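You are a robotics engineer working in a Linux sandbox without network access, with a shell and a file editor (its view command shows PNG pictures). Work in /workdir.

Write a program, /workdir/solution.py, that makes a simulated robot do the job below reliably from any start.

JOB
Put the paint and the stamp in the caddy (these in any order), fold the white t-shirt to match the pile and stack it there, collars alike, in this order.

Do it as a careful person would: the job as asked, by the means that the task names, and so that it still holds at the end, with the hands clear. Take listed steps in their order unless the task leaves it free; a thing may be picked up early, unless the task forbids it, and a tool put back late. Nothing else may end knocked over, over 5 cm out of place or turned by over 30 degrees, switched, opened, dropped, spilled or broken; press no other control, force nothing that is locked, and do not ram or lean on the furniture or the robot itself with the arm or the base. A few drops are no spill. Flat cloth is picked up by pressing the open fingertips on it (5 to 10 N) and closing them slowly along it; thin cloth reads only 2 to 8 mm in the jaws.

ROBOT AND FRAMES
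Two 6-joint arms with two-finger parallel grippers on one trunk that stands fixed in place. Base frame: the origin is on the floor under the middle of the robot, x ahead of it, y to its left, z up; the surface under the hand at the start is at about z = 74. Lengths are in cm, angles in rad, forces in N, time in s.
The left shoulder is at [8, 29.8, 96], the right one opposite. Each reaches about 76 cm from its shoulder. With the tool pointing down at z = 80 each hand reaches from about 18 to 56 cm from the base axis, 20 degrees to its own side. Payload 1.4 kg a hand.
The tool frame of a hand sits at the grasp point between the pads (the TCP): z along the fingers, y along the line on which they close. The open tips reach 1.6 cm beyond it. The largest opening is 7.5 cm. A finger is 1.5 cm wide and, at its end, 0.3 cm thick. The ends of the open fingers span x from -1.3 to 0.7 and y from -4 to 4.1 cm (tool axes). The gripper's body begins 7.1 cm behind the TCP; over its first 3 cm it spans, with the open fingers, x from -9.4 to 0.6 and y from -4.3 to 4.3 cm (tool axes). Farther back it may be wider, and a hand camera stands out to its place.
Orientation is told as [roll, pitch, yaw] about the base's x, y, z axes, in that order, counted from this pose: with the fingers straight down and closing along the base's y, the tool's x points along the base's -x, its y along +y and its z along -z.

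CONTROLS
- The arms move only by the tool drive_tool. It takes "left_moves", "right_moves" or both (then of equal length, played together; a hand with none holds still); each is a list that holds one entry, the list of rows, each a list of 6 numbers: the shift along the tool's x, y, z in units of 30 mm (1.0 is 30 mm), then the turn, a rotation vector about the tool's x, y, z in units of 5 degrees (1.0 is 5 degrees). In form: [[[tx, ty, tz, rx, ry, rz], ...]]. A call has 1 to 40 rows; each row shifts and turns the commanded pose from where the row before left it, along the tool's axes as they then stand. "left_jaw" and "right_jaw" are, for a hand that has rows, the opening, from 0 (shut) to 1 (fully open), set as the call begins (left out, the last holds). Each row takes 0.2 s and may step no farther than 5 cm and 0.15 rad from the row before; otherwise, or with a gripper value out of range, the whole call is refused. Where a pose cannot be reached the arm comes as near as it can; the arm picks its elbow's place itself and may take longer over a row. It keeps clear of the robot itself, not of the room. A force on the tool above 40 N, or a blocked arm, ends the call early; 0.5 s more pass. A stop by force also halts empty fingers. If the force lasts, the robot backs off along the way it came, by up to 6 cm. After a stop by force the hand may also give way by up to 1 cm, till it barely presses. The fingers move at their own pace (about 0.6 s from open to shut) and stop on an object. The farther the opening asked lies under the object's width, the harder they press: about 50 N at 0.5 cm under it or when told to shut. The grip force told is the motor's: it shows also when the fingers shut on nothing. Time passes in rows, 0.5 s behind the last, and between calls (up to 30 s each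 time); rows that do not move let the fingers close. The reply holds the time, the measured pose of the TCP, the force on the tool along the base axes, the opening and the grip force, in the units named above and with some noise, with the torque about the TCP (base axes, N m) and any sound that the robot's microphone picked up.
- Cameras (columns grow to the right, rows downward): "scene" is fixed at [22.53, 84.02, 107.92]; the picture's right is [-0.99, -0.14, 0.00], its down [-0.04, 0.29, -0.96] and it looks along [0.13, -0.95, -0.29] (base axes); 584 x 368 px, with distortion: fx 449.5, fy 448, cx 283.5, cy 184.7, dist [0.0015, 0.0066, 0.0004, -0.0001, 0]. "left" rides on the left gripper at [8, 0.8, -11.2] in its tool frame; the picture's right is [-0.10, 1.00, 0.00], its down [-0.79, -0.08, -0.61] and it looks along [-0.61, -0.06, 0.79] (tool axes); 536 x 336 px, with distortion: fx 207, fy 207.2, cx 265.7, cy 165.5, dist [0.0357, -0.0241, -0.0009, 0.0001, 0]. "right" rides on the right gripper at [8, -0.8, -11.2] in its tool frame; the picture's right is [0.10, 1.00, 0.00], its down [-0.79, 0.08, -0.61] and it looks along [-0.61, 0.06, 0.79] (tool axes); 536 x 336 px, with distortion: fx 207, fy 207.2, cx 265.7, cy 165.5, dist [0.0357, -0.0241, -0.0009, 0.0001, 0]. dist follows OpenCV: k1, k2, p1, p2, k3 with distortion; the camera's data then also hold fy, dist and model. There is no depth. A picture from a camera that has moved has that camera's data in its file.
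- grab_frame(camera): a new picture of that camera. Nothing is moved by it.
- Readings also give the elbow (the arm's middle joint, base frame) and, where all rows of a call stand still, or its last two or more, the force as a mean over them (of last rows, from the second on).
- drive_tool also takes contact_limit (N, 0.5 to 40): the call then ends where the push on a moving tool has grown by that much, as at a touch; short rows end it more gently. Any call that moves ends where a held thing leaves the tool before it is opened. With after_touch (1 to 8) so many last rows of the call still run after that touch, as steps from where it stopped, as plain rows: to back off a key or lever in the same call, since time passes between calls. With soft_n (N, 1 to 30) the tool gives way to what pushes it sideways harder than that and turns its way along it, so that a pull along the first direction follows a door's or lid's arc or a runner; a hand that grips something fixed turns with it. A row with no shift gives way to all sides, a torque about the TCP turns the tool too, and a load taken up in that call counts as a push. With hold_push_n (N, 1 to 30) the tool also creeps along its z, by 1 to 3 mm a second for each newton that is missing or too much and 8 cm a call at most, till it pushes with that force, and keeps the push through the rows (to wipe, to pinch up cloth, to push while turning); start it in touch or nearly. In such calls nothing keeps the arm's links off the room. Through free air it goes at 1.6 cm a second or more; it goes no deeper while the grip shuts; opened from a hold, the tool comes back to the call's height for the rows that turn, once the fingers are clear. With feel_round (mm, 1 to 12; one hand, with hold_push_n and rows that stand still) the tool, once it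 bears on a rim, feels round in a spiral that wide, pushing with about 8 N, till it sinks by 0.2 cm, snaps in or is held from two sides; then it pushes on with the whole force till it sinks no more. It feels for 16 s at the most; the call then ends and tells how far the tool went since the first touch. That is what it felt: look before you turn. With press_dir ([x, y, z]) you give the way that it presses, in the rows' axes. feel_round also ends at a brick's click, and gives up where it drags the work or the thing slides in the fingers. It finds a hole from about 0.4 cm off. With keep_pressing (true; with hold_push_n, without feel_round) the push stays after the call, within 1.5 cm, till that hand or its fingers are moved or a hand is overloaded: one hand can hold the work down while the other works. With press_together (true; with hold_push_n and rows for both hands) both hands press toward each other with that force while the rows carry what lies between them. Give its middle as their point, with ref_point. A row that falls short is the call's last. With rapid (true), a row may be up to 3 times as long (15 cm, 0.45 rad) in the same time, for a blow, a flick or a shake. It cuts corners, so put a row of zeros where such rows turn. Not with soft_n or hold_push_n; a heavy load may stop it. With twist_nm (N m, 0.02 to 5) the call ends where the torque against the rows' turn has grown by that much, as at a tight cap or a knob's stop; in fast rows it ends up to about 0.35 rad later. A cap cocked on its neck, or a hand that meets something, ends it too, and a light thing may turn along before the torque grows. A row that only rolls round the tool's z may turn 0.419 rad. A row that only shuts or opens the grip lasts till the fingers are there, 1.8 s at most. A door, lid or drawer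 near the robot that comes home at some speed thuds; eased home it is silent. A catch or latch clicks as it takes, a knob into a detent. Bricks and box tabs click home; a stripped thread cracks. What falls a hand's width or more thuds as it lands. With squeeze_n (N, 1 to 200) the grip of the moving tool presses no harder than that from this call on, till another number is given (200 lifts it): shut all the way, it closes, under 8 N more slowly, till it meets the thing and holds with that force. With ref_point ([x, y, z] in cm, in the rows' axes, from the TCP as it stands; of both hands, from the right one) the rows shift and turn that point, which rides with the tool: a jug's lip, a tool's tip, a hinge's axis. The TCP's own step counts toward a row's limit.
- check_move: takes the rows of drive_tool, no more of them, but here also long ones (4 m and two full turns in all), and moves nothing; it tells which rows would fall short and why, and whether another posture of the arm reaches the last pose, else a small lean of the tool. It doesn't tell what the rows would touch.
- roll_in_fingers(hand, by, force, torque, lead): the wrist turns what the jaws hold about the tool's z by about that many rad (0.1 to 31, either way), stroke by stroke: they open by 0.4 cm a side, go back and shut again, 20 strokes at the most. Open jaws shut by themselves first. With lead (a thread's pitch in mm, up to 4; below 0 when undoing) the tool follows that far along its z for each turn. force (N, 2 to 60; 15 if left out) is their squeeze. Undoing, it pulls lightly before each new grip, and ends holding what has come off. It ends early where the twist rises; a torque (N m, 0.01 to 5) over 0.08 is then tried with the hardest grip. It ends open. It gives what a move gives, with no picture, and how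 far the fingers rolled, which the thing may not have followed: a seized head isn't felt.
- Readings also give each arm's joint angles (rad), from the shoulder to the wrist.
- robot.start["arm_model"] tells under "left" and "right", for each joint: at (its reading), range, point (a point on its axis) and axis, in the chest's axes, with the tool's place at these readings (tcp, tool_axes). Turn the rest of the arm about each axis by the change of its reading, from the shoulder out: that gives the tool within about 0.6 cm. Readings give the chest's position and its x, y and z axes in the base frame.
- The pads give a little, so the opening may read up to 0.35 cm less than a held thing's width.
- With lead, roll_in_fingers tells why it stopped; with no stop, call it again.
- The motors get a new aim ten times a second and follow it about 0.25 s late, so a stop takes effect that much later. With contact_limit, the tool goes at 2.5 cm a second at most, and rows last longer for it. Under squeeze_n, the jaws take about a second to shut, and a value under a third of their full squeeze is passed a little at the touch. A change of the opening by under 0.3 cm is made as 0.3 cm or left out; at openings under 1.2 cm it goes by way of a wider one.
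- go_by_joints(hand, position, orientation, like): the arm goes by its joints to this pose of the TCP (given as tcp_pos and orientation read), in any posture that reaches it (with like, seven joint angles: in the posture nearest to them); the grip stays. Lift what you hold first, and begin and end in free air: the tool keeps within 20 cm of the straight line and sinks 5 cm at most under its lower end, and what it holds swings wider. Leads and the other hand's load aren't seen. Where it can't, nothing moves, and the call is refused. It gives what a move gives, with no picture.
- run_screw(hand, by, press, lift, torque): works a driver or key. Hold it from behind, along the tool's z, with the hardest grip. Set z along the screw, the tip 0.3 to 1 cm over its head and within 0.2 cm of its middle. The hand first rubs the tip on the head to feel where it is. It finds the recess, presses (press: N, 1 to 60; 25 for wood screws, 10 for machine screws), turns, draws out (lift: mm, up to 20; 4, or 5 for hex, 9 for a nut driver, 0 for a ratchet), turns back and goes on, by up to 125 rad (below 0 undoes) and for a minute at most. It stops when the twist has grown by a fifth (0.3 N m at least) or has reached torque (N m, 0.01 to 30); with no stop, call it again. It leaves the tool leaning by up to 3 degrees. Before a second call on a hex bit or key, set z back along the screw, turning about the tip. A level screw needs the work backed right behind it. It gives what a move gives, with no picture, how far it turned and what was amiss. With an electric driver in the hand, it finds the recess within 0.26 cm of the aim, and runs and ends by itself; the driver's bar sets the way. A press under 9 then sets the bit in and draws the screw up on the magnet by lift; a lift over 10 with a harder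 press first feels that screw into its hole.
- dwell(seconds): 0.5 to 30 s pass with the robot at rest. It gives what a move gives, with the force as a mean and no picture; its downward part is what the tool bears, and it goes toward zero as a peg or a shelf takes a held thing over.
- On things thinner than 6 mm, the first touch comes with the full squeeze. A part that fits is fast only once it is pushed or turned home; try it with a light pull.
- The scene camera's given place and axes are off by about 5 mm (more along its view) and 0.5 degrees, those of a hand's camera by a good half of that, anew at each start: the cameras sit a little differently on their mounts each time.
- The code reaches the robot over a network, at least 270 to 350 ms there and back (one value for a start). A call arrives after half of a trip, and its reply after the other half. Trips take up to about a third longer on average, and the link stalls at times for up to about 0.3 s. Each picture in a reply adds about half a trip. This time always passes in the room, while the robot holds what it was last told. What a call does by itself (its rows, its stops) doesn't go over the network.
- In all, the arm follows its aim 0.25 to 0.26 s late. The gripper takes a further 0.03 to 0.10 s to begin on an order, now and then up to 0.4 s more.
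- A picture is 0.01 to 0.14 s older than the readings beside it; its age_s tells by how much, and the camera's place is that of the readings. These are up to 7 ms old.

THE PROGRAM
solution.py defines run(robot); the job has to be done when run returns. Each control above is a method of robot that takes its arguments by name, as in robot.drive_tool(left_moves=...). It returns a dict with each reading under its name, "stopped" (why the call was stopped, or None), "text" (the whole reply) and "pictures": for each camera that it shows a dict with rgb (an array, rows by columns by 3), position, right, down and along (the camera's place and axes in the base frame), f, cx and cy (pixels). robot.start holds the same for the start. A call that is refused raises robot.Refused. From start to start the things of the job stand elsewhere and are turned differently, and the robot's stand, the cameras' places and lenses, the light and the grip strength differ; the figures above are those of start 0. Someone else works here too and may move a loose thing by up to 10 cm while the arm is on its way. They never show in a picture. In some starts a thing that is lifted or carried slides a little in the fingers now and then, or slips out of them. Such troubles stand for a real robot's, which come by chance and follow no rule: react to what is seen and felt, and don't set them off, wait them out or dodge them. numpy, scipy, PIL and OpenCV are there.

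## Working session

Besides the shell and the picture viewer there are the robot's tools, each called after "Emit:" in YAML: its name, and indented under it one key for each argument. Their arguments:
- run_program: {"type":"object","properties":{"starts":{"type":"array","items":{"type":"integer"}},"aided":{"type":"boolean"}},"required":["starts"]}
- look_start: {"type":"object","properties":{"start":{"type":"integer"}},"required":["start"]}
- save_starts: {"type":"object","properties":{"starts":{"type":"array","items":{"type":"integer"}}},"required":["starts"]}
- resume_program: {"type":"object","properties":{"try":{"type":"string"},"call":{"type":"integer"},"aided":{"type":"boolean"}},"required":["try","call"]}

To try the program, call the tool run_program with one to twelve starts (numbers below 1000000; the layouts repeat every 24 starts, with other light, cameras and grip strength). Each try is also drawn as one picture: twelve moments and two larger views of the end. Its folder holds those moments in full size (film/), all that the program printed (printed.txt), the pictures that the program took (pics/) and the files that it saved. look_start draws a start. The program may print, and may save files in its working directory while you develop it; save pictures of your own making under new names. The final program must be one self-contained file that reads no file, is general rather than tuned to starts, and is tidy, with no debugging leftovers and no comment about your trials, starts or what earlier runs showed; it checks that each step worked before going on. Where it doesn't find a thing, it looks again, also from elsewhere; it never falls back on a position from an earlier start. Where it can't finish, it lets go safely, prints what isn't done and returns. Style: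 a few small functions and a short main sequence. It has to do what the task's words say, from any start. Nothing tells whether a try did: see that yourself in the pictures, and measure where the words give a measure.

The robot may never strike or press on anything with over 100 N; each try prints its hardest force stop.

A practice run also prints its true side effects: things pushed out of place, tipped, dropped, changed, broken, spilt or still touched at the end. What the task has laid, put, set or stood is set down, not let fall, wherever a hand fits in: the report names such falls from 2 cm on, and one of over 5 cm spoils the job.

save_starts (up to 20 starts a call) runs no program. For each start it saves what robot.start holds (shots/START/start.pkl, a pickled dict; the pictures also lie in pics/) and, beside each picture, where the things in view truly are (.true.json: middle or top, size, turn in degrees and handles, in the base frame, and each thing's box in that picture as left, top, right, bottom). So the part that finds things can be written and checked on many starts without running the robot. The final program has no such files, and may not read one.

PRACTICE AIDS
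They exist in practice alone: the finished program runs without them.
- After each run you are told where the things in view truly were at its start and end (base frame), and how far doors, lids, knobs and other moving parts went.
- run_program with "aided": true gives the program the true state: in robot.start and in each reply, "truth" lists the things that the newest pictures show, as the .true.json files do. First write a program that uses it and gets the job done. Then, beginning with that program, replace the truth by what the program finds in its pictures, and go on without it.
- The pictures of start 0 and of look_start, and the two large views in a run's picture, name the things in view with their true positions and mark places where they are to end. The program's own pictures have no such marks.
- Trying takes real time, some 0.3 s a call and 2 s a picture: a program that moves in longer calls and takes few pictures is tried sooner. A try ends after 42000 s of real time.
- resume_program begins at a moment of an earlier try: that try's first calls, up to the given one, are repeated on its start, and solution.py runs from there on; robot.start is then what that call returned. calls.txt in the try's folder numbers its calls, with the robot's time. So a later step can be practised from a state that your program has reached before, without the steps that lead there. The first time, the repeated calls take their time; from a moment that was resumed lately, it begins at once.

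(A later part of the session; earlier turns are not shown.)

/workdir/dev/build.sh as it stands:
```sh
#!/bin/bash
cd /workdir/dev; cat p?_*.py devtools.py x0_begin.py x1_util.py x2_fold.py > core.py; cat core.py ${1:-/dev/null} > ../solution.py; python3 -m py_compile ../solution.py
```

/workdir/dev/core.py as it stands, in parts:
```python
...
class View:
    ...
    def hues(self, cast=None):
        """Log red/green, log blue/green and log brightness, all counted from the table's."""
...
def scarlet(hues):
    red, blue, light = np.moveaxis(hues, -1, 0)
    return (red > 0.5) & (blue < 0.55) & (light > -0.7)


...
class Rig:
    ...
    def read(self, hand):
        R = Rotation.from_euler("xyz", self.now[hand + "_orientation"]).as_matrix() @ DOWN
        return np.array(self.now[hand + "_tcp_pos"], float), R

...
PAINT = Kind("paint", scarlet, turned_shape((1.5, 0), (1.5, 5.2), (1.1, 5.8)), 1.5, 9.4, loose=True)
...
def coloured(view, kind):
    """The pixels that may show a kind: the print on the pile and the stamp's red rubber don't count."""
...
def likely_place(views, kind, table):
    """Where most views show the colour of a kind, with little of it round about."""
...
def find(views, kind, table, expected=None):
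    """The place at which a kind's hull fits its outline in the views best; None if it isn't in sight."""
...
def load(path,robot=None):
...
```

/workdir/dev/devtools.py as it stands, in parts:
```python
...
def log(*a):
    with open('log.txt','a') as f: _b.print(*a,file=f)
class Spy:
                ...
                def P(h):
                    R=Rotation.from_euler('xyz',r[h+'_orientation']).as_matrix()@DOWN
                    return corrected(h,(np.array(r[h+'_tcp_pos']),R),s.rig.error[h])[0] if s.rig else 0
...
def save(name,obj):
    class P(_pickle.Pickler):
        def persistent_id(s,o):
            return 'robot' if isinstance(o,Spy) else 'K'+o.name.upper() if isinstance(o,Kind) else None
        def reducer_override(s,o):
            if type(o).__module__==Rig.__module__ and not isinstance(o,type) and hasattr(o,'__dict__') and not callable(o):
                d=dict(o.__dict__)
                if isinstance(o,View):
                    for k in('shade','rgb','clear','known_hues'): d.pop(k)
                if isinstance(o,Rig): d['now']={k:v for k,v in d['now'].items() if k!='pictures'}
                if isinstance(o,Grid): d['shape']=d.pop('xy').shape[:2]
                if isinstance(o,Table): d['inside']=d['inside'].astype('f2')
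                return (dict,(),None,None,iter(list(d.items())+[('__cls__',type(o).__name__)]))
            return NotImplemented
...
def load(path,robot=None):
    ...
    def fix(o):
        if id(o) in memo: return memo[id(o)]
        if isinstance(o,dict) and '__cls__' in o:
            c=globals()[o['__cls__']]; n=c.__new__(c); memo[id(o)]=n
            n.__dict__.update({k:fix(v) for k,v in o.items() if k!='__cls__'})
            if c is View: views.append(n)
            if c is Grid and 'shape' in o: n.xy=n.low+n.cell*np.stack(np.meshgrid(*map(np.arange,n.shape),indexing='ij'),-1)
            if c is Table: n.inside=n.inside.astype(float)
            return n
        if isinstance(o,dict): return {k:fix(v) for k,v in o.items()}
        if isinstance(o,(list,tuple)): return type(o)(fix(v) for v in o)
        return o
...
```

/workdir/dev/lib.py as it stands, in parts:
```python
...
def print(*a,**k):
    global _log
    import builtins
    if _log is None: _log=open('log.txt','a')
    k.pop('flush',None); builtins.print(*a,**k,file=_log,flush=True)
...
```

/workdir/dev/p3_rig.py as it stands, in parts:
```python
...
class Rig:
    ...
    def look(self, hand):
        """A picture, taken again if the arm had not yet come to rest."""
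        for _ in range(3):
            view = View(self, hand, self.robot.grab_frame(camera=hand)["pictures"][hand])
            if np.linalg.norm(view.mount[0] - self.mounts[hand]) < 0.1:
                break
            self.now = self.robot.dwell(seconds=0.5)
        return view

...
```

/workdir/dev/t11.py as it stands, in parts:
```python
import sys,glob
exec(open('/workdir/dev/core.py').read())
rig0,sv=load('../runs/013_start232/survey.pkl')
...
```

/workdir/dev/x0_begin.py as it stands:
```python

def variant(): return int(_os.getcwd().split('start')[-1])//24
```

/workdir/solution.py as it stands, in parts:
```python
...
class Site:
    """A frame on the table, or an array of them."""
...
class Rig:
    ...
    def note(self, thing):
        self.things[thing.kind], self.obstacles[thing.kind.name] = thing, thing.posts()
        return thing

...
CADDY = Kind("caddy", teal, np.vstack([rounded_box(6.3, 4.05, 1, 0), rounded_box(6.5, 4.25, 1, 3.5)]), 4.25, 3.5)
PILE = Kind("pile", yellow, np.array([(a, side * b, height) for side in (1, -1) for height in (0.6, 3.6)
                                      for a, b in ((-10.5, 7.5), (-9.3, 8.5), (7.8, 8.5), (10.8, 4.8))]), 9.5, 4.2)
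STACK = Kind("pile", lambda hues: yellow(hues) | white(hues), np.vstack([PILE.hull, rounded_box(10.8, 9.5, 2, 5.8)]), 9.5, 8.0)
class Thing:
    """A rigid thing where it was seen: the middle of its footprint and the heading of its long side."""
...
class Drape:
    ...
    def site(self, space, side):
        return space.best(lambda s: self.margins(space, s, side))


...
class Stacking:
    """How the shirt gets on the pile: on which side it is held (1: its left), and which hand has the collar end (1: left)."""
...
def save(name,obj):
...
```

```bash
cd /workdir/dev; cat > t21.py <<'E'
exec(open('/workdir/dev/core.py').read())
import glob,sys
for d in ['031_start26','031_start27','031_start30']:
    out=[]
    for f in sorted(glob.glob(f'/workdir/runs/{d}/v/*.pkl'))[:44]:
        try: v=load(f)
        except Exception as e: print(f,'ERR',repr(e)[:80]); break
        out.append((f[-7:-4],v.hand[0],np.round(v.mount[0]-v.rig.mounts[v.hand],2).tolist()))
    print(d,{h:np.round(m,3).tolist() for h,m in v.rig.mounts.items()}); print(*[f'{a}{b}{np.linalg.norm(c):.2f}' for a,b,c in out])
    print(out[-4:])
E
python3 t21.py; tail -3 ../runs/031_start26/log.txt | cut -c1-200; tail -5 ../runs/031_start26/printed.txt | cut -c1-200
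```

```text
/workdir/runs/031_start26/v/079.pkl ERR EOFError('Ran out of input')
031_start26 {'left': [7.98, 0.706, -11.137], 'right': [8.059, -0.679, -11.162]}
005l0.04 009l0.09 011l0.04 015l0.09 017l0.06 019l0.07 021l0.04 023l0.03 028r0.09 030r0.06 034r0.06 036r0.06 043r0.14 047r0.07 054r0.10 056r0.07 060r0.04 064r0.09 071r0.13
[('056', 'r', [0.03, -0.06, -0.01]), ('060', 'r', [-0.03, -0.02, 0.0]), ('064', 'r', [0.04, -0.08, -0.01]), ('071', 'r', [-0.0, -0.13, -0.02])]
/workdir/runs/031_start27/v/085.pkl ERR EOFError('Ran out of input')
031_start27 {'left': [8.041, 0.674, -11.138], 'right': [8.03, -0.706, -11.166]}
003l0.04 010l0.11 012l0.05 019l0.15 021l0.09 023l0.03 027l0.04 034l0.12 042r0.11 046r0.06 048r0.04 050r0.09 057r0.14 061r0.05 065r0.06 067r0.09 069r0.02 071r0.07 077r0.09
[('067', 'r', [0.07, 0.01, 0.06]), ('069', 'r', [0.01, 0.01, -0.01]), ('071', 'r', [0.05, -0.04, -0.02]), ('077', 'r', [0.05, -0.08, 0.0])]
/workdir/runs/031_start30/v/061.pkl ERR EOFError('Ran out of input')
031_start30 {'left': [8.076, 0.809, -11.141], 'right': [7.952, -0.75, -11.184]}
003l0.04 005l0.07 009l0.09 016l0.11 018l0.10 020l0.09 022l0.01 024l0.04 027r0.09 029r0.03 031r0.10 033r0.05 040r0.11 044r0.07 046r0.05 048r0.03 050r0.10 054r0.07 058r0.07
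[('048', 'r', [0.02, 0.02, 0.0]), ('050', 'r', [-0.05, -0.08, -0.02]), ('054', 'r', [0.04, 0.06, -0.0]), ('058', 'r', [0.06, 0.03, 0.03])]
#75 t=105.0 w=149 ne/take_stock/locate/look_at/_look2/look | l [ 29.45  34.16 100.14] F[-1.2, 0.3, -0.8] o7.5 g0.0 | r [ 46.97 -43.91  93.81] F[-2.2, 0.1, -0.5] o7.5 g0.0
#77 t=106.8 w=151 ne/take_stock/locate/look_at/_look2/look | l [ 29.45  34.15 100.14] F[-0.6, 0.4, -0.7] o7.5 g0.0 | r [ 46.98 -43.91  93.81] F[-1.2, 0.5, -0.7] o7.5 g0.1
#79 t=108.5 w=153 ne/take_stock/locate/look_at/_look2/look | l [ 29.45  34.15 100.14] F[-0.9, 0.7, 0.3] o7.5 g0.2 | r [ 46.98 -43.9   93.81] F[-2.2, 0.0, 0.2] o7.5 g0.2
                                                        ~~~~^^^^^^^^^^^^^^^^^^^^^^^^^^
  File "solution.py", line 1878, in save
    with open(name+'.pkl','wb') as f: P(f).dump(obj)
                                      ~~~~~~~~~^^^^^
_pickle.PicklingError: Can't pickle <class '<run_path>.Site'>: import of module '<run_path>' failed
```

```bash
cd /workdir/dev; python3 - <<'E'
import re
s=open('devtools.py').read()
s=s.replace("""return 'robot' if isinstance(o,Spy) else 'K'+o.name.upper() if isinstance(o,Kind) else None""","""return 'robot' if isinstance(o,Spy) else 'K'+next(k for k in('PAINT','STAMP','CADDY','PILE','STACK') if globals()[k] is o) if isinstance(o,Kind) else None""")
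s=s.replace("""hasattr(o,'__dict__') and not callable(o):""","""hasattr(o,'__dict__') and type(o).__name__ in globals():""")
s=s.replace("""    with open(name+'.pkl','wb') as f: P(f).dump(obj)""","""    try:
        with open(name+'.pkl','wb') as f: P(f).dump(obj)
    except Exception as e: log('SAVE FAILED',name,repr(e)[:200])""")
s=s.replace("""if isinstance(o,Rig): d['now']={k:v for k,v in d['now'].items() if k!='pictures'}""","""if isinstance(o,Rig): d['now']={k:v for k,v in d['now'].items() if k!='pictures'}; d.pop('dev',None)""")
s=s.replace("""if isinstance(o,dict): return {k:fix(v) for k,v in o.items()}""","""if isinstance(o,dict): return {k:fix(v) for k,v in o.items()}""")
open('devtools.py','w').write(s)
s=open('p3_rig.py').read()
s=s.replace("self.mounts[hand]) < 0.1:","self.mounts[hand]) < 0.3:")
open('p3_rig.py','w').write(s)
E
./build.sh; cat dry2.py | head -60
```

```text
import sys,os,numpy as np,time
os.makedirs('/tmp/dry_start0',exist_ok=True); os.chdir('/tmp/dry_start0'); open('log.txt','w')
sys.path.insert(0,'/workdir'); import solution as S
from scipy.spatial.transform import Rotation
ld=lambda p:S.load('/workdir/runs/'+p+'.pkl')
rig,views,t=ld(sys.argv[1]); sc=S.load('/workdir/dev/scenes.pkl')[16][0]
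class Fake:
    Refused=RuntimeError
    def __init__(s): s.start=dict(rig.now); s.now=dict(rig.now)
    def grab_frame(s,camera): return {'pictures':{camera:views[-1].lens}}
    def dwell(s,seconds): return s.now|{"text":""}
    def drive_tool(s,**k):
        n=dict(s.now); n['text']=''; n['stopped']=None
        for h in S.HANDS:
            if h+'_moves' in k:
                p=np.array(n[h+'_tcp_pos'],float); R=Rotation.from_euler('xyz',n[h+'_orientation']).as_matrix()@S.DOWN
                p,R=AIM.get(h,(p,R))
                for r in k[h+'_moves'][0]:
                    r=np.array(r); assert np.linalg.norm(r[:3])*3<=5 and np.linalg.norm(r[3:])*np.radians(5)<=.15,r
                    p=p+R@r[:3]*3; R=R@Rotation.from_rotvec(r[3:]*5,degrees=True).as_matrix()
                    if S.joints(h,p,R)[1]<-0.01: n['text']='OUT OF RANGE'
                n[h+'_tcp_pos']=list(p); n[h+'_orientation']=list(Rotation.from_matrix(R@S.DOWN).as_euler('xyz'))
            if h+'_jaw' in k: n[h+'_opening']=max(0.3,7.5*k[h+'_jaw'])
        s.now=n; return n
AIM={}
rig.robot=S.Spy(Fake()); rig.robot.rig=rig; rig.things={}; rig.obstacles={}; rig.mounts={h:views[-1].mount[0] for h in S.HANDS}; rig.aim={h:rig.read(h) for h in S.HANDS}
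for th in sc.things.values(): rig.note(th)
c=rig.things[S.CADDY]; st=rig.note(S.berth(c,S.Thing(S.STAMP,[0,0,0]),[])); rig.note(S.berth(c,S.Thing(S.PAINT,[0,0,0]),[st])); rig.obstacles['shirt']=np.array([[40,-10,5,5.]])
S.Rig.look=lambda s,h:views[-1]
sights=[]
for p in sys.argv[2:]+[sys.argv[1]]:
    r,v,t=ld(p); sights.append(S.Sight(r,v,t['centre']))
r,v,t=ld('026_start232/f16'); half=S.Sight(r,v,t['centre'],1.0)
def see(rig,near,height=0.5):
    s=half if height==1.0 else sights.pop(0); rig.shirt=s.middle; return s
S.see_shirt=see; S.find_shirt=lambda rig:see(rig,0)
def loc(rig,kind,near=None): return rig.note(S.Thing(kind,[*near,rig.things[kind].yaw]))
S.locate=loc; S.see_caddy=lambda rig,e:rig.note(e); S.see_stack=lambda rig,e:rig.note(e); S.take_stock=S.stow=lambda rig:None
S.Rig_=S.Rig; S.Rig=lambda robot:rig; S.Spy_=S.Spy
fl=S.fold_line
def fl2(rig,plan):
    keep=plan.crease; plan.crease=S.Site((34,-2.6),np.pi)
    try: fl(rig,plan)
    except S.Missed as e: S.log('missed',e)
    plan.crease=keep; return plan.line(keep)
S.fold_line=fl2; S.save=lambda *a:None
t0=time.time()
try: S.run(rig.robot._r)
finally: print(time.time()-t0)
```

```bash
cd /workdir/dev; cat > t22.py <<'E'
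import runpy,os
g=runpy.run_path('/workdir/solution.py'); os.chdir('/tmp'); open('log.txt','w')
src='''
sc=load('/workdir/dev/scenes.pkl')[16][0]
rig,views,t=load('/workdir/runs/013_start112/o176.pkl'); rig.things={}; rig.obstacles={}
for th in sc.things.values(): rig.note(th)
rig.note(Thing(STACK,[1,2,3])); rig.homes=rig.things[PILE],rig.things[CADDY]; rig.plan=Stacking(1,1); rig.plan.crease=Site((1,2),.3)
save('x',(rig,views,t)); r,v,t=load('x.pkl'); print([k.name for k in r.things],r.homes[0].site(1,1),r.plan.crease(1,2),r.things[STACK].kind is STACK,open('log.txt').read())
'''
exec(src,g['save'].__globals__ if 'save' in g['save'].__globals__ else g)
E
python3 t22.py
```

```text
['pile', 'caddy', 'pile'] [ 43.57 -44.3 ] [1.36 4.21] True 
```

```bash
cd /workdir/dev; cat > e_full.py <<'E'

_run=run
def run(robot):
    try: _run(robot)
    except Exception as e:
        import traceback; log(traceback.format_exc()); print('CRASH',repr(e)[:100])
E
./build.sh e_full.py; python3 dry2.py 013_start112/o176 013_start112/o0 2>&1 | tail -3
```

```text
19.0767879486084
```

Emit:
run_program:
  starts: [26,30,32,33,34,35,37,38,39,44,27,46]
  aided: true

```text
start 26: the program ran to its end; ended at 824 s after 416 calls; force stops 0; side effects: none; picture: runs/032_start26/film.png
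truly, at the start (base frame, cm): paint middle [37.5, 4.6, 78.7], turned -96.0 degrees; caddy top [43.0, 23.5, 74.4], turned -90.0 degrees; stamp middle [45.0, 13.7, 77.1], turned 136.0 degrees; white t-shirt middle [48.2, -16.4, 76.2], its own corners (two of the hem, then the upper outer ends) [[42.9, -18.1, 74.3], [48.7, -15.9, 74.2], [50.6, -23.0, 74.1], [45.4, -4.5, 74.2]], the middle of its top edge [53.2, -13.6, 74.2], 22% lying open; caddy middle [43.0, 23.5, 75.7], turned -90.0 degrees
truly, at the end (base frame, cm): paint middle [46.2, 22.9, 79.1], turned -66.0 degrees; caddy top [43.1, 24.2, 74.4], turned -89.0 degrees; stamp middle [40.1, 23.6, 77.5], turned 148.0 degrees; white t-shirt middle [40.9, 12.3, 75.6], its own corners (two of the hem, then the upper outer ends) [[46.1, 18.2, 77.0], [45.8, 2.0, 74.2], [42.1, -1.4, 74.2], [46.6, 18.5, 76.4]], the middle of its top edge [51.8, 12.7, 75.5], 31% lying open; caddy middle [43.1, 24.2, 75.7], turned -89.0 degrees; folded yellow t-shirt middle [46.9, -43.3, 77.1], turned -32.0 degrees; folded yellow t-shirt middle [46.8, -42.6, 75.0], turned -35.0 degrees
Not done (fold_and_stack): the pile could not be moved
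Not done (return_pile): the pile could not be moved

start 30: the program ran to its end; ended at 1351 s after 640 calls; force stops 0; side effects: paint caddy was pushed out of place; picture: runs/032_start30/film.png
truly, at the start (base frame, cm): paint middle [34.8, 4.7, 78.7], turned -72.0 degrees; caddy top [31.2, 16.9, 74.4], turned 125.0 degrees; stamp middle [48.7, -0.8, 77.1], turned 130.0 degrees; white t-shirt middle [45.6, -20.8, 76.2], its own corners (two of the hem, then the upper outer ends) [[40.5, -23.1, 74.3], [46.0, -20.2, 74.2], [48.9, -27.0, 74.1], [41.2, -9.3, 74.2]], the middle of its top edge [50.2, -17.3, 74.2], 22% lying open; caddy middle [31.2, 16.9, 75.7], turned 125.0 degrees; folded yellow t-shirt middle [35.9, -52.3, 77.1], turned -77.0 degrees; folded yellow t-shirt middle [36.9, -51.0, 75.0], turned -79.0 degrees
truly, at the end (base frame, cm): paint middle [61.8, 41.1, 79.1], turned 11.0 degrees; stamp middle [59.4, 35.9, 77.5], turned -165.0 degrees; white t-shirt middle [38.3, 2.3, 74.6], its own corners (two of the hem, then the upper outer ends) [[47.5, 5.7, 75.0], [29.7, 27.5, 75.3], [56.3, 14.1, 74.2], [33.2, -19.3, 75.4]], the middle of its top edge [48.8, -10.2, 74.2], 60% lying open; folded yellow t-shirt middle [35.9, -52.3, 77.1], turned -77.0 degrees; folded yellow t-shirt middle [36.9, -51.0, 75.0], turned -79.0 degrees; caddy middle [59.9, 38.4, 75.7], turned 160.0 degrees
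Not done (make_room): the paint was not found
Not done (fold_and_stack): the shirt could not be opened out
Not done (return_caddy): the paint was not found

start 32: the program ran to its end; ended at 176 s after 101 calls; force stops 0; side effects: none; picture: runs/032_start32/film.png
truly, at the start (base frame, cm): paint middle [40.7, 6.8, 78.7], turned -5.0 degrees; caddy top [50.6, 13.9, 74.4], turned 15.0 degrees; stamp middle [26.0, 11.7, 77.1], turned 132.0 degrees; white t-shirt middle [30.0, -13.8, 76.2], its own corners (two of the hem, then the upper outer ends) [[24.5, -14.7, 74.3], [30.5, -13.4, 74.2], [31.4, -20.7, 74.1], [28.9, -1.6, 74.2]], the middle of its top edge [35.4, -11.7, 74.2], 22% lying open; caddy middle [50.6, 13.9, 75.7], turned 15.0 degrees
truly, at the end (base frame, cm): paint middle [52.3, 10.8, 79.1], turned -22.0 degrees; caddy top [50.6, 13.9, 74.4], turned 15.0 degrees; stamp middle [49.8, 16.2, 77.5], turned 158.0 degrees; white t-shirt middle [30.0, -13.8, 76.2], its own corners (two of the hem, then the upper outer ends) [[24.5, -14.7, 74.3], [30.5, -13.4, 74.2], [31.4, -20.7, 74.1], [28.9, -1.6, 74.2]], the middle of its top edge [35.4, -11.7, 74.2], 22% lying open; folded yellow t-shirt middle [45.2, -50.2, 77.1], turned -105.0 degrees; folded yellow t-shirt middle [46.1, -50.2, 75.0], turned -107.0 degrees; caddy middle [50.6, 13.9, 75.7], turned 15.0 degrees
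Not done (stow): the paint was not found
Not done: the shirt is not folded

start 33: the program ran to its end; ended at 184 s after 101 calls; force stops 0; side effects: none; picture: runs/032_start33/film.png
truly, at the start (base frame, cm): paint middle [34.3, 15.9, 78.7], turned 113.0 degrees; caddy top [54.1, 13.0, 74.4], turned 154.0 degrees; stamp middle [36.1, 0.7, 77.1], turned -131.0 degrees; white t-shirt middle [42.2, -17.9, 76.2], its own corners (two of the hem, then the upper outer ends) [[36.6, -18.2, 74.3], [42.8, -17.5, 74.2], [42.9, -24.9, 74.1], [42.4, -5.6, 74.2]], the middle of its top edge [47.7, -16.4, 74.2], 22% lying open; caddy middle [54.1, 13.0, 75.7], turned 154.0 degrees
truly, at the end (base frame, cm): paint middle [56.6, 15.1, 79.1], turned -180.0 degrees; caddy top [54.1, 13.0, 74.4], turned 154.0 degrees; stamp middle [53.1, 10.5, 77.5], turned -109.0 degrees; white t-shirt middle [42.2, -17.9, 76.2], its own corners (two of the hem, then the upper outer ends) [[36.6, -18.2, 74.3], [42.8, -17.5, 74.2], [42.9, -24.9, 74.1], [42.4, -5.6, 74.2]], the middle of its top edge [47.7, -16.4, 74.2], 22% lying open; folded yellow t-shirt middle [47.9, -48.6, 77.1], turned -100.0 degrees; folded yellow t-shirt middle [48.9, -48.9, 75.0], turned -103.0 degrees; caddy middle [54.1, 13.0, 75.7], turned 154.0 degrees
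Not done (stow): the paint was not found
Not done: the shirt is not folded

start 34: the program ran to its end; ended at 187 s after 102 calls; force stops 0; side effects: none; picture: runs/032_start34/film.png
truly, at the start (base frame, cm): paint middle [46.1, 4.1, 78.7], turned 53.0 degrees; caddy top [54.2, 16.9, 74.4], turned -146.0 degrees; stamp middle [34.5, 0.4, 77.1], turned -133.0 degrees; white t-shirt middle [43.8, -21.8, 76.2], its own corners (two of the hem, then the upper outer ends) [[38.3, -22.2, 74.3], [44.4, -21.4, 74.2], [44.6, -28.8, 74.1], [43.8, -9.5, 74.2]], the middle of its top edge [49.3, -20.2, 74.2], 22% lying open; caddy middle [54.2, 16.9, 75.7], turned -146.0 degrees; folded yellow t-shirt middle [34.2, -44.9, 77.1], turned -83.0 degrees; folded yellow t-shirt middle [35.3, -43.9, 75.0], turned -85.0 degrees
truly, at the end (base frame, cm): paint middle [55.5, 13.5, 79.1], turned 39.0 degrees; caddy top [54.2, 16.9, 74.4], turned -145.0 degrees; stamp middle [52.0, 19.2, 77.5], turned -99.0 degrees; white t-shirt middle [43.8, -21.8, 76.2], its own corners (two of the hem, then the upper outer ends) [[38.3, -22.2, 74.3], [44.4, -21.4, 74.2], [44.6, -28.8, 74.1], [43.8, -9.5, 74.2]], the middle of its top edge [49.3, -20.2, 74.2], 22% lying open; folded yellow t-shirt middle [34.2, -44.9, 77.1], turned -83.0 degrees; folded yellow t-shirt middle [35.3, -43.9, 75.0], turned -85.0 degrees; caddy middle [54.2, 16.9, 75.7], turned -145.0 degrees
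Not done (stow): the paint was not found
Not done: the shirt is not folded

start 35: the program ran to its end; ended at 1211 s after 645 calls; force stops 0; side effects: tee pile was pushed out of place; picture: runs/032_start35/film.png
truly, at the start (base frame, cm): paint middle [28.7, 8.6, 78.7], turned -77.0 degrees; caddy top [38.0, 18.5, 74.4], turned -90.0 degrees; stamp middle [38.3, 2.8, 77.1], turned 128.0 degrees; white t-shirt middle [40.3, -19.6, 76.2], its own corners (two of the hem, then the upper outer ends) [[35.6, -22.5, 74.3], [40.6, -19.0, 74.2], [44.3, -25.3, 74.1], [34.5, -8.7, 74.2]], the middle of its top edge [44.4, -15.5, 74.2], 22% lying open; caddy middle [38.0, 18.5, 75.7], turned -90.0 degrees
truly, at the end (base frame, cm): paint middle [32.5, 18.8, 79.1], turned -41.0 degrees; caddy top [33.3, 19.0, 74.4], turned -89.0 degrees; stamp middle [28.9, 18.7, 77.5], turned 156.0 degrees; white t-shirt middle [51.9, 16.4, 74.9], its own corners (two of the hem, then the upper outer ends) [[58.0, 31.8, 74.2], [58.1, 1.8, 75.0], [52.9, -2.3, 74.1], [55.4, 33.4, 74.1]], the middle of its top edge [63.6, 16.9, 74.2], 51% lying open; caddy middle [33.3, 19.0, 75.7], turned -89.0 degrees; folded yellow t-shirt middle [45.3, -46.1, 77.1], turned -61.0 degrees; folded yellow t-shirt middle [45.9, -45.6, 75.0], turned -64.0 degrees
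Not done (make_room): the caddy could not be moved
Not done (fold_and_stack): the pile could not be moved
Not done (return_pile): the pile could not be moved
Not done (return_caddy): no way for the arm

start 37: the program ran to its end; ended at 173 s after 100 calls; force stops 0; side effects: none; picture: runs/032_start37/film.png
truly, at the start (base frame, cm): paint middle [22.7, 13.7, 78.7], turned 69.0 degrees; caddy top [47.7, 16.4, 74.4], turned -70.0 degrees; stamp middle [34.7, 4.0, 77.1], turned 150.0 degrees; white t-shirt middle [30.4, -13.1, 76.2], its own corners (two of the hem, then the upper outer ends) [[24.9, -13.5, 74.3], [31.0, -12.7, 74.2], [31.3, -20.0, 74.1], [30.3, -0.8, 74.2]], the middle of its top edge [35.9, -11.4, 74.2], 22% lying open; caddy middle [47.7, 16.4, 75.7], turned -70.0 degrees
truly, at the end (base frame, cm): paint middle [50.3, 17.8, 79.1], turned 127.0 degrees; caddy top [47.7, 16.4, 74.4], turned -70.0 degrees; stamp middle [45.4, 15.1, 77.5], turned 115.0 degrees; white t-shirt middle [30.4, -13.1, 76.2], its own corners (two of the hem, then the upper outer ends) [[24.9, -13.5, 74.3], [31.0, -12.7, 74.2], [31.3, -20.0, 74.1], [30.3, -0.8, 74.2]], the middle of its top edge [35.9, -11.4, 74.2], 22% lying open; folded yellow t-shirt middle [30.7, -56.2, 77.1], turned -95.0 degrees; folded yellow t-shirt middle [31.7, -56.4, 75.0], turned -98.0 degrees; caddy middle [47.7, 16.4, 75.7], turned -70.0 degrees
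Not done (stow): the paint was not found
Not done: the shirt is not folded

start 38: the program ran to its end; ended at 1411 s after 678 calls; force stops 0; side effects: paint caddy was pushed out of place; picture: runs/032_start38/film.png
truly, at the start (base frame, cm): paint middle [50.2, 8.3, 78.7], turned 102.0 degrees; caddy top [47.5, 24.8, 74.4], turned 100.0 degrees; stamp middle [25.5, 17.0, 77.1], turned -102.0 degrees; white t-shirt middle [35.5, -8.0, 76.2], its own corners (two of the hem, then the upper outer ends) [[30.1, -9.3, 74.3], [36.0, -7.6, 74.2], [37.4, -14.8, 74.1], [33.5, 4.1, 74.2]], the middle of its top edge [40.7, -5.5, 74.2], 22% lying open; caddy middle [47.5, 24.8, 75.7], turned 100.0 degrees
truly, at the end (base frame, cm): paint middle [63.8, 38.0, 79.1], turned 136.0 degrees; stamp middle [58.2, 36.1, 77.5], turned -62.0 degrees; white t-shirt middle [40.9, -3.5, 74.6], its own corners (two of the hem, then the upper outer ends) [[60.8, 12.3, 75.1], [60.6, -19.9, 74.7], [34.3, -27.2, 74.5], [31.1, 20.1, 74.8]], the middle of its top edge [27.9, -2.7, 74.2], 73% lying open; folded yellow t-shirt middle [40.0, -53.4, 77.1], turned -75.0 degrees; folded yellow t-shirt middle [41.0, -52.2, 75.0], turned -78.0 degrees; caddy middle [60.4, 37.7, 75.7], turned 115.0 degrees
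Not done (make_room): the paint was not found
Not done (fold_and_stack): the shirt could not be opened out
Not done (return_caddy): the paint was not found

start 39: the program ran to its end; ended at 778 s after 397 calls; force stops 0; side effects: tee pile was pushed out of place; paint caddy was pushed out of place; picture: runs/032_start39/film.png
truly, at the start (base frame, cm): paint middle [37.4, 14.3, 78.7], turned -74.0 degrees; caddy top [48.8, 20.9, 74.4], turned -167.0 degrees; stamp middle [27.7, 6.9, 77.1], turned 59.0 degrees; white t-shirt middle [44.1, -11.9, 76.2], its own corners (two of the hem, then the upper outer ends) [[38.6, -12.8, 74.3], [44.6, -11.5, 74.2], [45.5, -18.8, 74.1], [43.1, 0.3, 74.2]], the middle of its top edge [49.5, -9.8, 74.2], 22% lying open; caddy middle [48.8, 20.9, 75.7], turned -167.0 degrees
truly, at the end (base frame, cm): paint middle [48.9, 54.3, 79.1], turned -45.0 degrees; caddy top [47.0, 57.1, 74.4], turned -120.0 degrees; stamp middle [44.5, 59.3, 77.5], turned 146.0 degrees; white t-shirt middle [41.8, 17.4, 74.7], its own corners (two of the hem, then the upper outer ends) [[44.2, 34.5, 74.2], [49.2, 5.3, 74.1], [46.7, 0.3, 74.1], [40.8, 34.4, 74.1]], the middle of its top edge [53.9, 19.8, 74.2], 52% lying open; folded yellow t-shirt middle [52.5, -48.7, 77.1], turned -6.0 degrees; folded yellow t-shirt middle [52.8, -47.7, 75.0], turned -8.0 degrees; caddy middle [47.0, 57.1, 75.7], turned -120.0 degrees
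Not done (make_room): the paint was not found
Not done (fold_and_stack): the pile could not be moved
Not done (return_pile): the pile could not be moved
Not done (return_caddy): the paint was not found

start 44: the program ran to its end; ended at 1494 s after 686 calls; force stops 0; side effects: paint caddy was pushed out of place; picture: runs/032_start44/film.png
truly, at the start (base frame, cm): paint middle [54.1, 24.9, 78.7], turned -90.0 degrees; caddy top [32.6, 29.1, 74.4], turned 80.0 degrees; stamp middle [29.6, 18.5, 77.1], turned -141.0 degrees; white t-shirt middle [43.7, -2.8, 76.2], its own corners (two of the hem, then the upper outer ends) [[38.6, -4.9, 74.3], [44.2, -2.3, 74.2], [46.7, -9.2, 74.1], [39.8, 8.8, 74.2]], the middle of its top edge [48.5, 0.5, 74.2], 22% lying open; caddy middle [32.6, 29.1, 75.7], turned 80.0 degrees; folded yellow t-shirt middle [28.5, -36.3, 77.1], turned -85.0 degrees; folded yellow t-shirt middle [29.7, -35.5, 75.0], turned -88.0 degrees
truly, at the end (base frame, cm): paint middle [53.1, 57.2, 79.1], turned -52.0 degrees; caddy top [50.5, 55.3, 74.4], turned 113.0 degrees; stamp middle [47.9, 53.6, 77.5], turned -85.0 degrees; white t-shirt middle [57.4, -4.2, 74.8], its own corners (two of the hem, then the upper outer ends) [[50.0, -6.2, 74.1], [60.7, -22.8, 75.4], [40.5, -17.8, 74.4], [66.6, 19.3, 74.6]], the middle of its top edge [46.9, 7.0, 74.3], 56% lying open; folded yellow t-shirt middle [28.5, -36.3, 77.1], turned -85.0 degrees; folded yellow t-shirt middle [29.7, -35.5, 75.0], turned -88.0 degrees; caddy middle [50.5, 55.3, 75.7], turned 113.0 degrees
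Not done (make_room): the paint was not found
Not done (fold_and_stack): the shirt could not be opened out
Not done (return_caddy): the paint was not found

start 27: the program ran to its end; ended at 187 s after 102 calls; force stops 0; side effects: none; picture: runs/032_start27/film.png
truly, at the start (base frame, cm): paint middle [25.0, -18.2, 78.7], turned 130.0 degrees; caddy top [61.2, -6.7, 74.4], turned -135.0 degrees; stamp middle [37.1, -11.1, 77.1], turned -105.0 degrees; white t-shirt middle [31.0, -41.6, 76.2], its own corners (two of the hem, then the upper outer ends) [[26.4, -38.5, 74.3], [31.7, -41.6, 74.2], [27.5, -47.6, 74.1], [38.5, -31.8, 74.2]], the middle of its top edge [36.4, -43.6, 74.2], 22% lying open; folded yellow t-shirt middle [5.5, -54.9, 77.1], turned -158.0 degrees; folded yellow t-shirt middle [6.4, -55.2, 75.0], turned -160.0 degrees
truly, at the end (base frame, cm): paint middle [63.9, -8.6, 79.1], turned 62.0 degrees; caddy top [61.2, -6.8, 74.4], turned -135.0 degrees; stamp middle [58.9, -5.4, 77.5], turned -83.0 degrees; white t-shirt middle [31.0, -41.6, 76.2], its own corners (two of the hem, then the upper outer ends) [[26.4, -38.5, 74.3], [31.7, -41.6, 74.2], [27.5, -47.6, 74.1], [38.5, -31.8, 74.2]], the middle of its top edge [36.4, -43.6, 74.2], 22% lying open; folded yellow t-shirt middle [5.5, -54.9, 77.1], turned -158.0 degrees; folded yellow t-shirt middle [6.4, -55.2, 75.0], turned -160.0 degrees
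Not done (stow): the paint was not found
Not done: the shirt is not folded

start 46: the program ran to its end; ended at 1291 s after 607 calls; force stops 1, the hardest at 40 N; side effects: tee pile was pushed out of place; paint caddy was pushed out of place; dot tee is still touched; picture: runs/032_start46/film.png
truly, at the start (base frame, cm): paint middle [53.1, -24.8, 78.7], turned 130.0 degrees; caddy top [42.4, -6.9, 74.4], turned 48.0 degrees; stamp middle [46.7, -27.4, 77.1], turned 51.0 degrees; white t-shirt middle [32.2, -40.0, 76.2], its own corners (two of the hem, then the upper outer ends) [[27.2, -37.6, 74.3], [32.9, -40.0, 74.2], [29.5, -46.5, 74.1], [38.3, -29.3, 74.2]], the middle of its top edge [37.8, -41.3, 74.2], 22% lying open; caddy middle [42.4, -6.9, 75.7], turned 48.0 degrees; folded yellow t-shirt middle [15.2, -57.6, 77.1], turned -129.0 degrees; folded yellow t-shirt middle [16.6, -57.8, 75.0], turned -131.0 degrees
truly, at the end (base frame, cm): paint middle [51.4, -64.9, 79.1], turned 57.0 degrees; caddy top [51.9, -61.5, 74.4], turned -19.0 degrees; stamp middle [52.4, -58.9, 77.5], turned -12.0 degrees; white t-shirt middle [10.4, -52.3, 79.2], its own corners (two of the hem, then the upper outer ends) [[2.7, -49.3, 76.3], [19.0, -40.3, 74.2], [12.5, -60.5, 78.7], [4.8, -60.1, 78.3]], the middle of its top edge [9.3, -63.1, 79.1], 25% lying open; folded yellow t-shirt middle [13.7, -56.8, 77.1], turned -175.0 degrees; folded yellow t-shirt middle [14.2, -57.1, 75.0], turned -176.0 degrees; caddy middle [51.9, -61.5, 75.7], turned -19.0 degrees
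Not done (make_room): the paint was not found
Not done (return_pile): the pile is not back in its place
Not done (return_caddy): the paint was not found
```

```bash
cd /workdir/dev; cut -c1-170 ../runs/032_start32/log.txt | sed -n 22,200p | grep -v tour | head -40; ls ../runs/032_start32/v | tail -22 | tr '\n' ' '
```

```text
#42 t=73.0 w=107 done/take_stock/locate/look_at/travel | l [29.71 34.26 99.95] F[1.7, 0.7, 0.1] o7.49 g0.1 | r [ 45.52 -51.1   88.82] F[0.7, -1.4, -1.4] o7.49 g0.0
#44 t=76.4 w=110 done/take_stock/locate/look_at/travel | l [29.6  34.18 99.94] F[1.9, 1.6, 0.7] o7.49 g0.1 | r [ 45.82 -50.81  88.81] F[-8.8, 4.1, -1.9] o7.49 g0.0
#46 t=80.0 w=116 done/stow/put_in_caddy/pick_up/travel | l [25.49 12.12 87.12] F[-2.1, 2.3, -0.4] o7.49 g0.0 | r [ 25.81 -43.63  99.98] F[1.5, -0.2, 0.7] o7.49 g0.0
#48 t=82.7 w=120 done/stow/put_in_caddy/pick_up/move | l [25.97 11.63 78.84] F[0.7, -0.3, 0.9] o6.19 g0.1
#49 t=87.1 w=124 done/stow/put_in_caddy/pick_up/grip | l [25.83 11.78 78.61] F[0.1, 0.4, 1.2] o2.58 g12.8
#50 t=90.5 w=128 done/stow/put_in_caddy/carry/move | l [49.1  16.58 83.95] F[-8.4, 2.9, -1.3] o2.58 g13.1
#52 t=92.5 w=131 done/stow/put_in_caddy/set_down/move | l [49.41 16.57 80.41] F[1.7, -0.7, -0.1] o2.58 g13.5
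#53 t=94.0 w=134 done/stow/put_in_caddy/set_down/move | l [49.47 16.61 78.8 ] F[0.5, -1.5, 0.1] o2.58 g12.9
#54 t=95.6 w=135 done/stow/put_in_caddy/grip | l [49.46 16.6  78.8 ] F[-0.2, 1.3, 1.0] o4.18 g0.0
#55 t=97.3 w=137 done/stow/put_in_caddy/move | l [49.32 16.68 86.74] F[-1.4, -0.5, -1.0] o4.18 g0.0
#56 t=99.1 w=138 done/stow/locate/look_at/travel | l [48.4  18.   93.07] F[-7.1, 2.2, -3.0] o7.49 g0.0 | r [ 25.71 -43.7   99.98] F[0.7, -0.4, 1.0] o7.49 g0.1
#58 t=102.2 w=141 done/stow/locate/look_at/travel | l [47.85 16.14 93.54] F[2.0, -0.4, -0.3] o7.49 g0.1 | r [ 25.71 -43.69  99.98] F[2.0, 0.7, -0.2] o7.49 g0.1
#60 t=105.6 w=145 done/stow/locate/look_at/travel | l [50.29 14.37 89.33] F[-5.4, 2.3, -1.4] o7.49 g0.1 | r [ 25.61 -43.83 100.01] F[1.0, -0.3, 0.4] o7.49 g0.0
#62 t=108.7 w=149 done/stow/locate/look_at/travel | l [50.15 14.08 89.11] F[-8.8, 3.4, -0.9] o7.49 g0.0 | r [ 25.61 -43.83 100.01] F[0.4, -1.3, 0.0] o7.49 g0.0
#64 t=112.0 w=152 done/stow/put_in_caddy/pick_up/travel | l [40.58  7.08 86.75] F[0.4, 1.1, -0.3] o7.49 g0.1 | r [ 25.63 -43.79 100.05] F[-1.1, 0.0, -0.9] o7.49 g0.1
#66 t=114.7 w=155 done/stow/put_in_caddy/pick_up/move | l [40.82  6.61 79.22] F[-0.2, 0.5, 0.4] o6.16 g0.1
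#67 t=115.7 w=156 stow/put_in_caddy/pick_up/settle/move | l [40.7   6.75 78.68] F[1.8, -0.8, -0.9] o6.16 g0.2
#68 t=119.9 w=160 done/stow/put_in_caddy/pick_up/grip | l [40.57  6.9  78.41] F[-1.6, 0.3, 0.8] o2.89 g13.3
#69 t=122.3 w=164 done/stow/put_in_caddy/carry/move | l [52.17 11.18 86.16] F[-7.2, 3.0, -1.0] o2.89 g13.3
#71 t=124.8 w=168 done/stow/put_in_caddy/set_down/move | l [52.22 11.18 80.22] F[1.7, -1.9, 0.1] o2.89 g12.9
#72 t=126.2 w=170 done/stow/put_in_caddy/set_down/move | l [52.28 11.2  78.69] F[-0.1, -0.6, -0.3] o2.89 g13.1
#73 t=127.9 w=172 done/stow/put_in_caddy/grip | l [52.32 11.16 78.67] F[3.6, -1.1, 0.1] o4.48 g0.0
#74 t=129.5 w=173 done/stow/put_in_caddy/move | l [52.25 11.26 86.67] F[-2.6, 0.8, -1.2] o4.48 g0.2
#75 t=130.7 w=174 done/stow/locate/look_at/travel | l [49.85 13.17 93.33] F[-8.3, 4.6, -3.0] o7.49 g0.1 | r [ 25.63 -43.81 100.06] F[0.1, -0.3, 0.9] o7.49 g0.2
#77 t=133.9 w=177 done/stow/locate/look_at/travel | l [49.22 11.44 93.28] F[5.6, -2.4, 2.5] o7.49 g0.2 | r [ 25.64 -43.8  100.06] F[-0.4, -0.3, -0.1] o7.49 g0.2
#79 t=138.2 w=181 done/stow/locate/look_at/travel | l [50.87 13.05 93.04] F[-4.3, 2.9, -1.9] o7.49 g0.1 | r [ 25.66 -43.78 100.06] F[-0.1, -0.1, -0.3] o7.49 g0.0
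#81 t=141.7 w=185 done/stow/locate/look_at/travel | l [48.   12.49 92.95] F[8.1, -4.5, 2.7] o7.49 g0.0 | r [ 25.66 -43.81 100.04] F[-0.4, 0.1, 0.9] o7.49 g0.1
#83 t=145.0 w=188 done/stow/locate/look_at/travel | l [49.83 10.51 93.79] F[-5.3, 1.5, -0.8] o7.49 g0.0 | r [ 25.65 -43.8  100.04] F[0.1, 0.6, 0.4] o7.49 g0.0
#85 t=149.3 w=193 done/stow/locate/look_at/travel | l [51.23 11.59 89.16] F[-4.3, 2.4, -1.4] o7.49 g0.1 | r [ 25.63 -43.79  99.96] F[-0.6, 0.1, -0.9] o7.49 g0.1
#87 t=152.6 w=196 done/stow/locate/look_at/travel | l [49.43 11.36 92.76] F[-7.4, 2.2, -2.5] o7.49 g0.0 | r [ 25.63 -43.79  99.96] F[-0.5, 0.7, -0.8] o7.49 g0.0
#89 t=156.9 w=200 done/stow/locate/look_at/travel | l [50.98 13.1  93.28] F[7.7, -3.6, 1.3] o7.49 g0.0 | r [ 25.63 -43.8   99.96] F[-0.9, 0.6, -1.3] o7.49 g0.0
#91 t=160.2 w=203 done/stow/locate/look_at/travel | l [48.02 12.5  92.83] F[-5.9, 2.9, -2.3] o7.49 g0.0 | r [ 25.65 -43.79  99.97] F[0.5, 0.8, -0.9] o7.49 g0.0
#93 t=163.5 w=206 done/stow/locate/look_at/travel | l [49.97 10.5  93.76] F[-7.8, 1.2, -2.4] o7.49 g0.0 | r [ 25.65 -43.79  99.97] F[-1.0, 0.6, 1.0] o7.49 g0.0
#95 t=165.5 w=209 done/put_down/let_go/grip | l [49.93 10.48 93.42] F[1.2, -0.9, 0.7] o3.5 g0.0
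#96 t=167.1 w=210 done/put_down/let_go/move | l [ 49.92  10.5  100.98] F[-0.1, -0.9, -1.5] o3.5 g0.1
#97 t=169.5 w=212 done/put_down/travel | l [ 29.64  34.12 100.07] F[2.9, 0.2, 2.7] o3.5 g0.1
#98 t=170.8 w=213 done/put_down/let_go/grip | r [ 25.66 -43.78  99.97] F[-1.0, 0.2, 0.3] o3.5 g0.0
#99 t=172.4 w=215 done/put_down/let_go/move | r [ 25.81 -43.78 107.74] F[-0.2, 0.2, -2.3] o3.5 g0.0
#100 t=173.9 w=216 done/put_down/travel | r [ 25.66 -43.7  100.28] F[0.9, -0.9, 1.4] o3.5 g0.0
#101 t=175.5 w=217 travel | l [ 29.61  34.14 100.05] F[1.1, 0.0, 0.3] o7.49 g0.0 | r [ 25.67 -43.72 100.08] F[-1.1, -0.9, 0.4] o7.49 g0.1
038.pkl 040.pkl 043.pkl 045.pkl 047.pkl 051.pkl 057.pkl 059.pkl 061.pkl 063.pkl 065.pkl 070.pkl 076.pkl 078.pkl 080.pkl 082.pkl 084.pkl 086.pkl 088.pkl 090.pkl 092.pkl 094.pkl 
```

```bash
cd /workdir/dev; cat > t23.py <<'E'
exec(open('/workdir/dev/core.py').read())
import glob,sys
ims=[]
for d,ns in [('032_start32',[76,78]),('032_start33',[76,78]),('032_start37',[75,77])]:
    fs=sorted(glob.glob(f'/workdir/runs/{d}/v/*.pkl')); fs=[f for f in fs if int(f[-7:-4])>=ns[0]][:2]
    vs=[load(f) for f in fs]; rig=vs[0].rig
    print(d,fs[0][-7:],'likely',likely_place(vs,PAINT,rig.table))
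    t=find(vs,PAINT,rig.table); print(t and (t.xy,t.misfit,t.lying))
    for v in vs:
        im=np.ascontiguousarray(v.lens['rgb'][:,:,::-1]).copy(); m=coloured(v,PAINT)>0; s=scarlet(v.hues())
        im2=im.copy(); im2[s]=(255,0,0); im2[m]=(0,255,0)
        ims.append(np.hstack([im[60:260,150:400],im2[60:260,150:400]]))
cv2.imwrite('v.png',cv2.resize(np.vstack([np.hstack(ims[i:i+2]) for i in range(0,6,2)]),None,fx=1.4,fy=1.4))
E
python3 t23.py
```

```text
032_start32 076.pkl likely [51.5 11. ]
(array([52.47, 10.85]), np.float64(0.6086925519423527), False)
032_start33 076.pkl likely [56. 15.]
(array([57.5 , 14.84]), np.float64(0.7334233776736288), False)
032_start37 075.pkl likely [50. 18.]
(array([50.61, 17.82]), np.float64(0.63938495291412), False)
```

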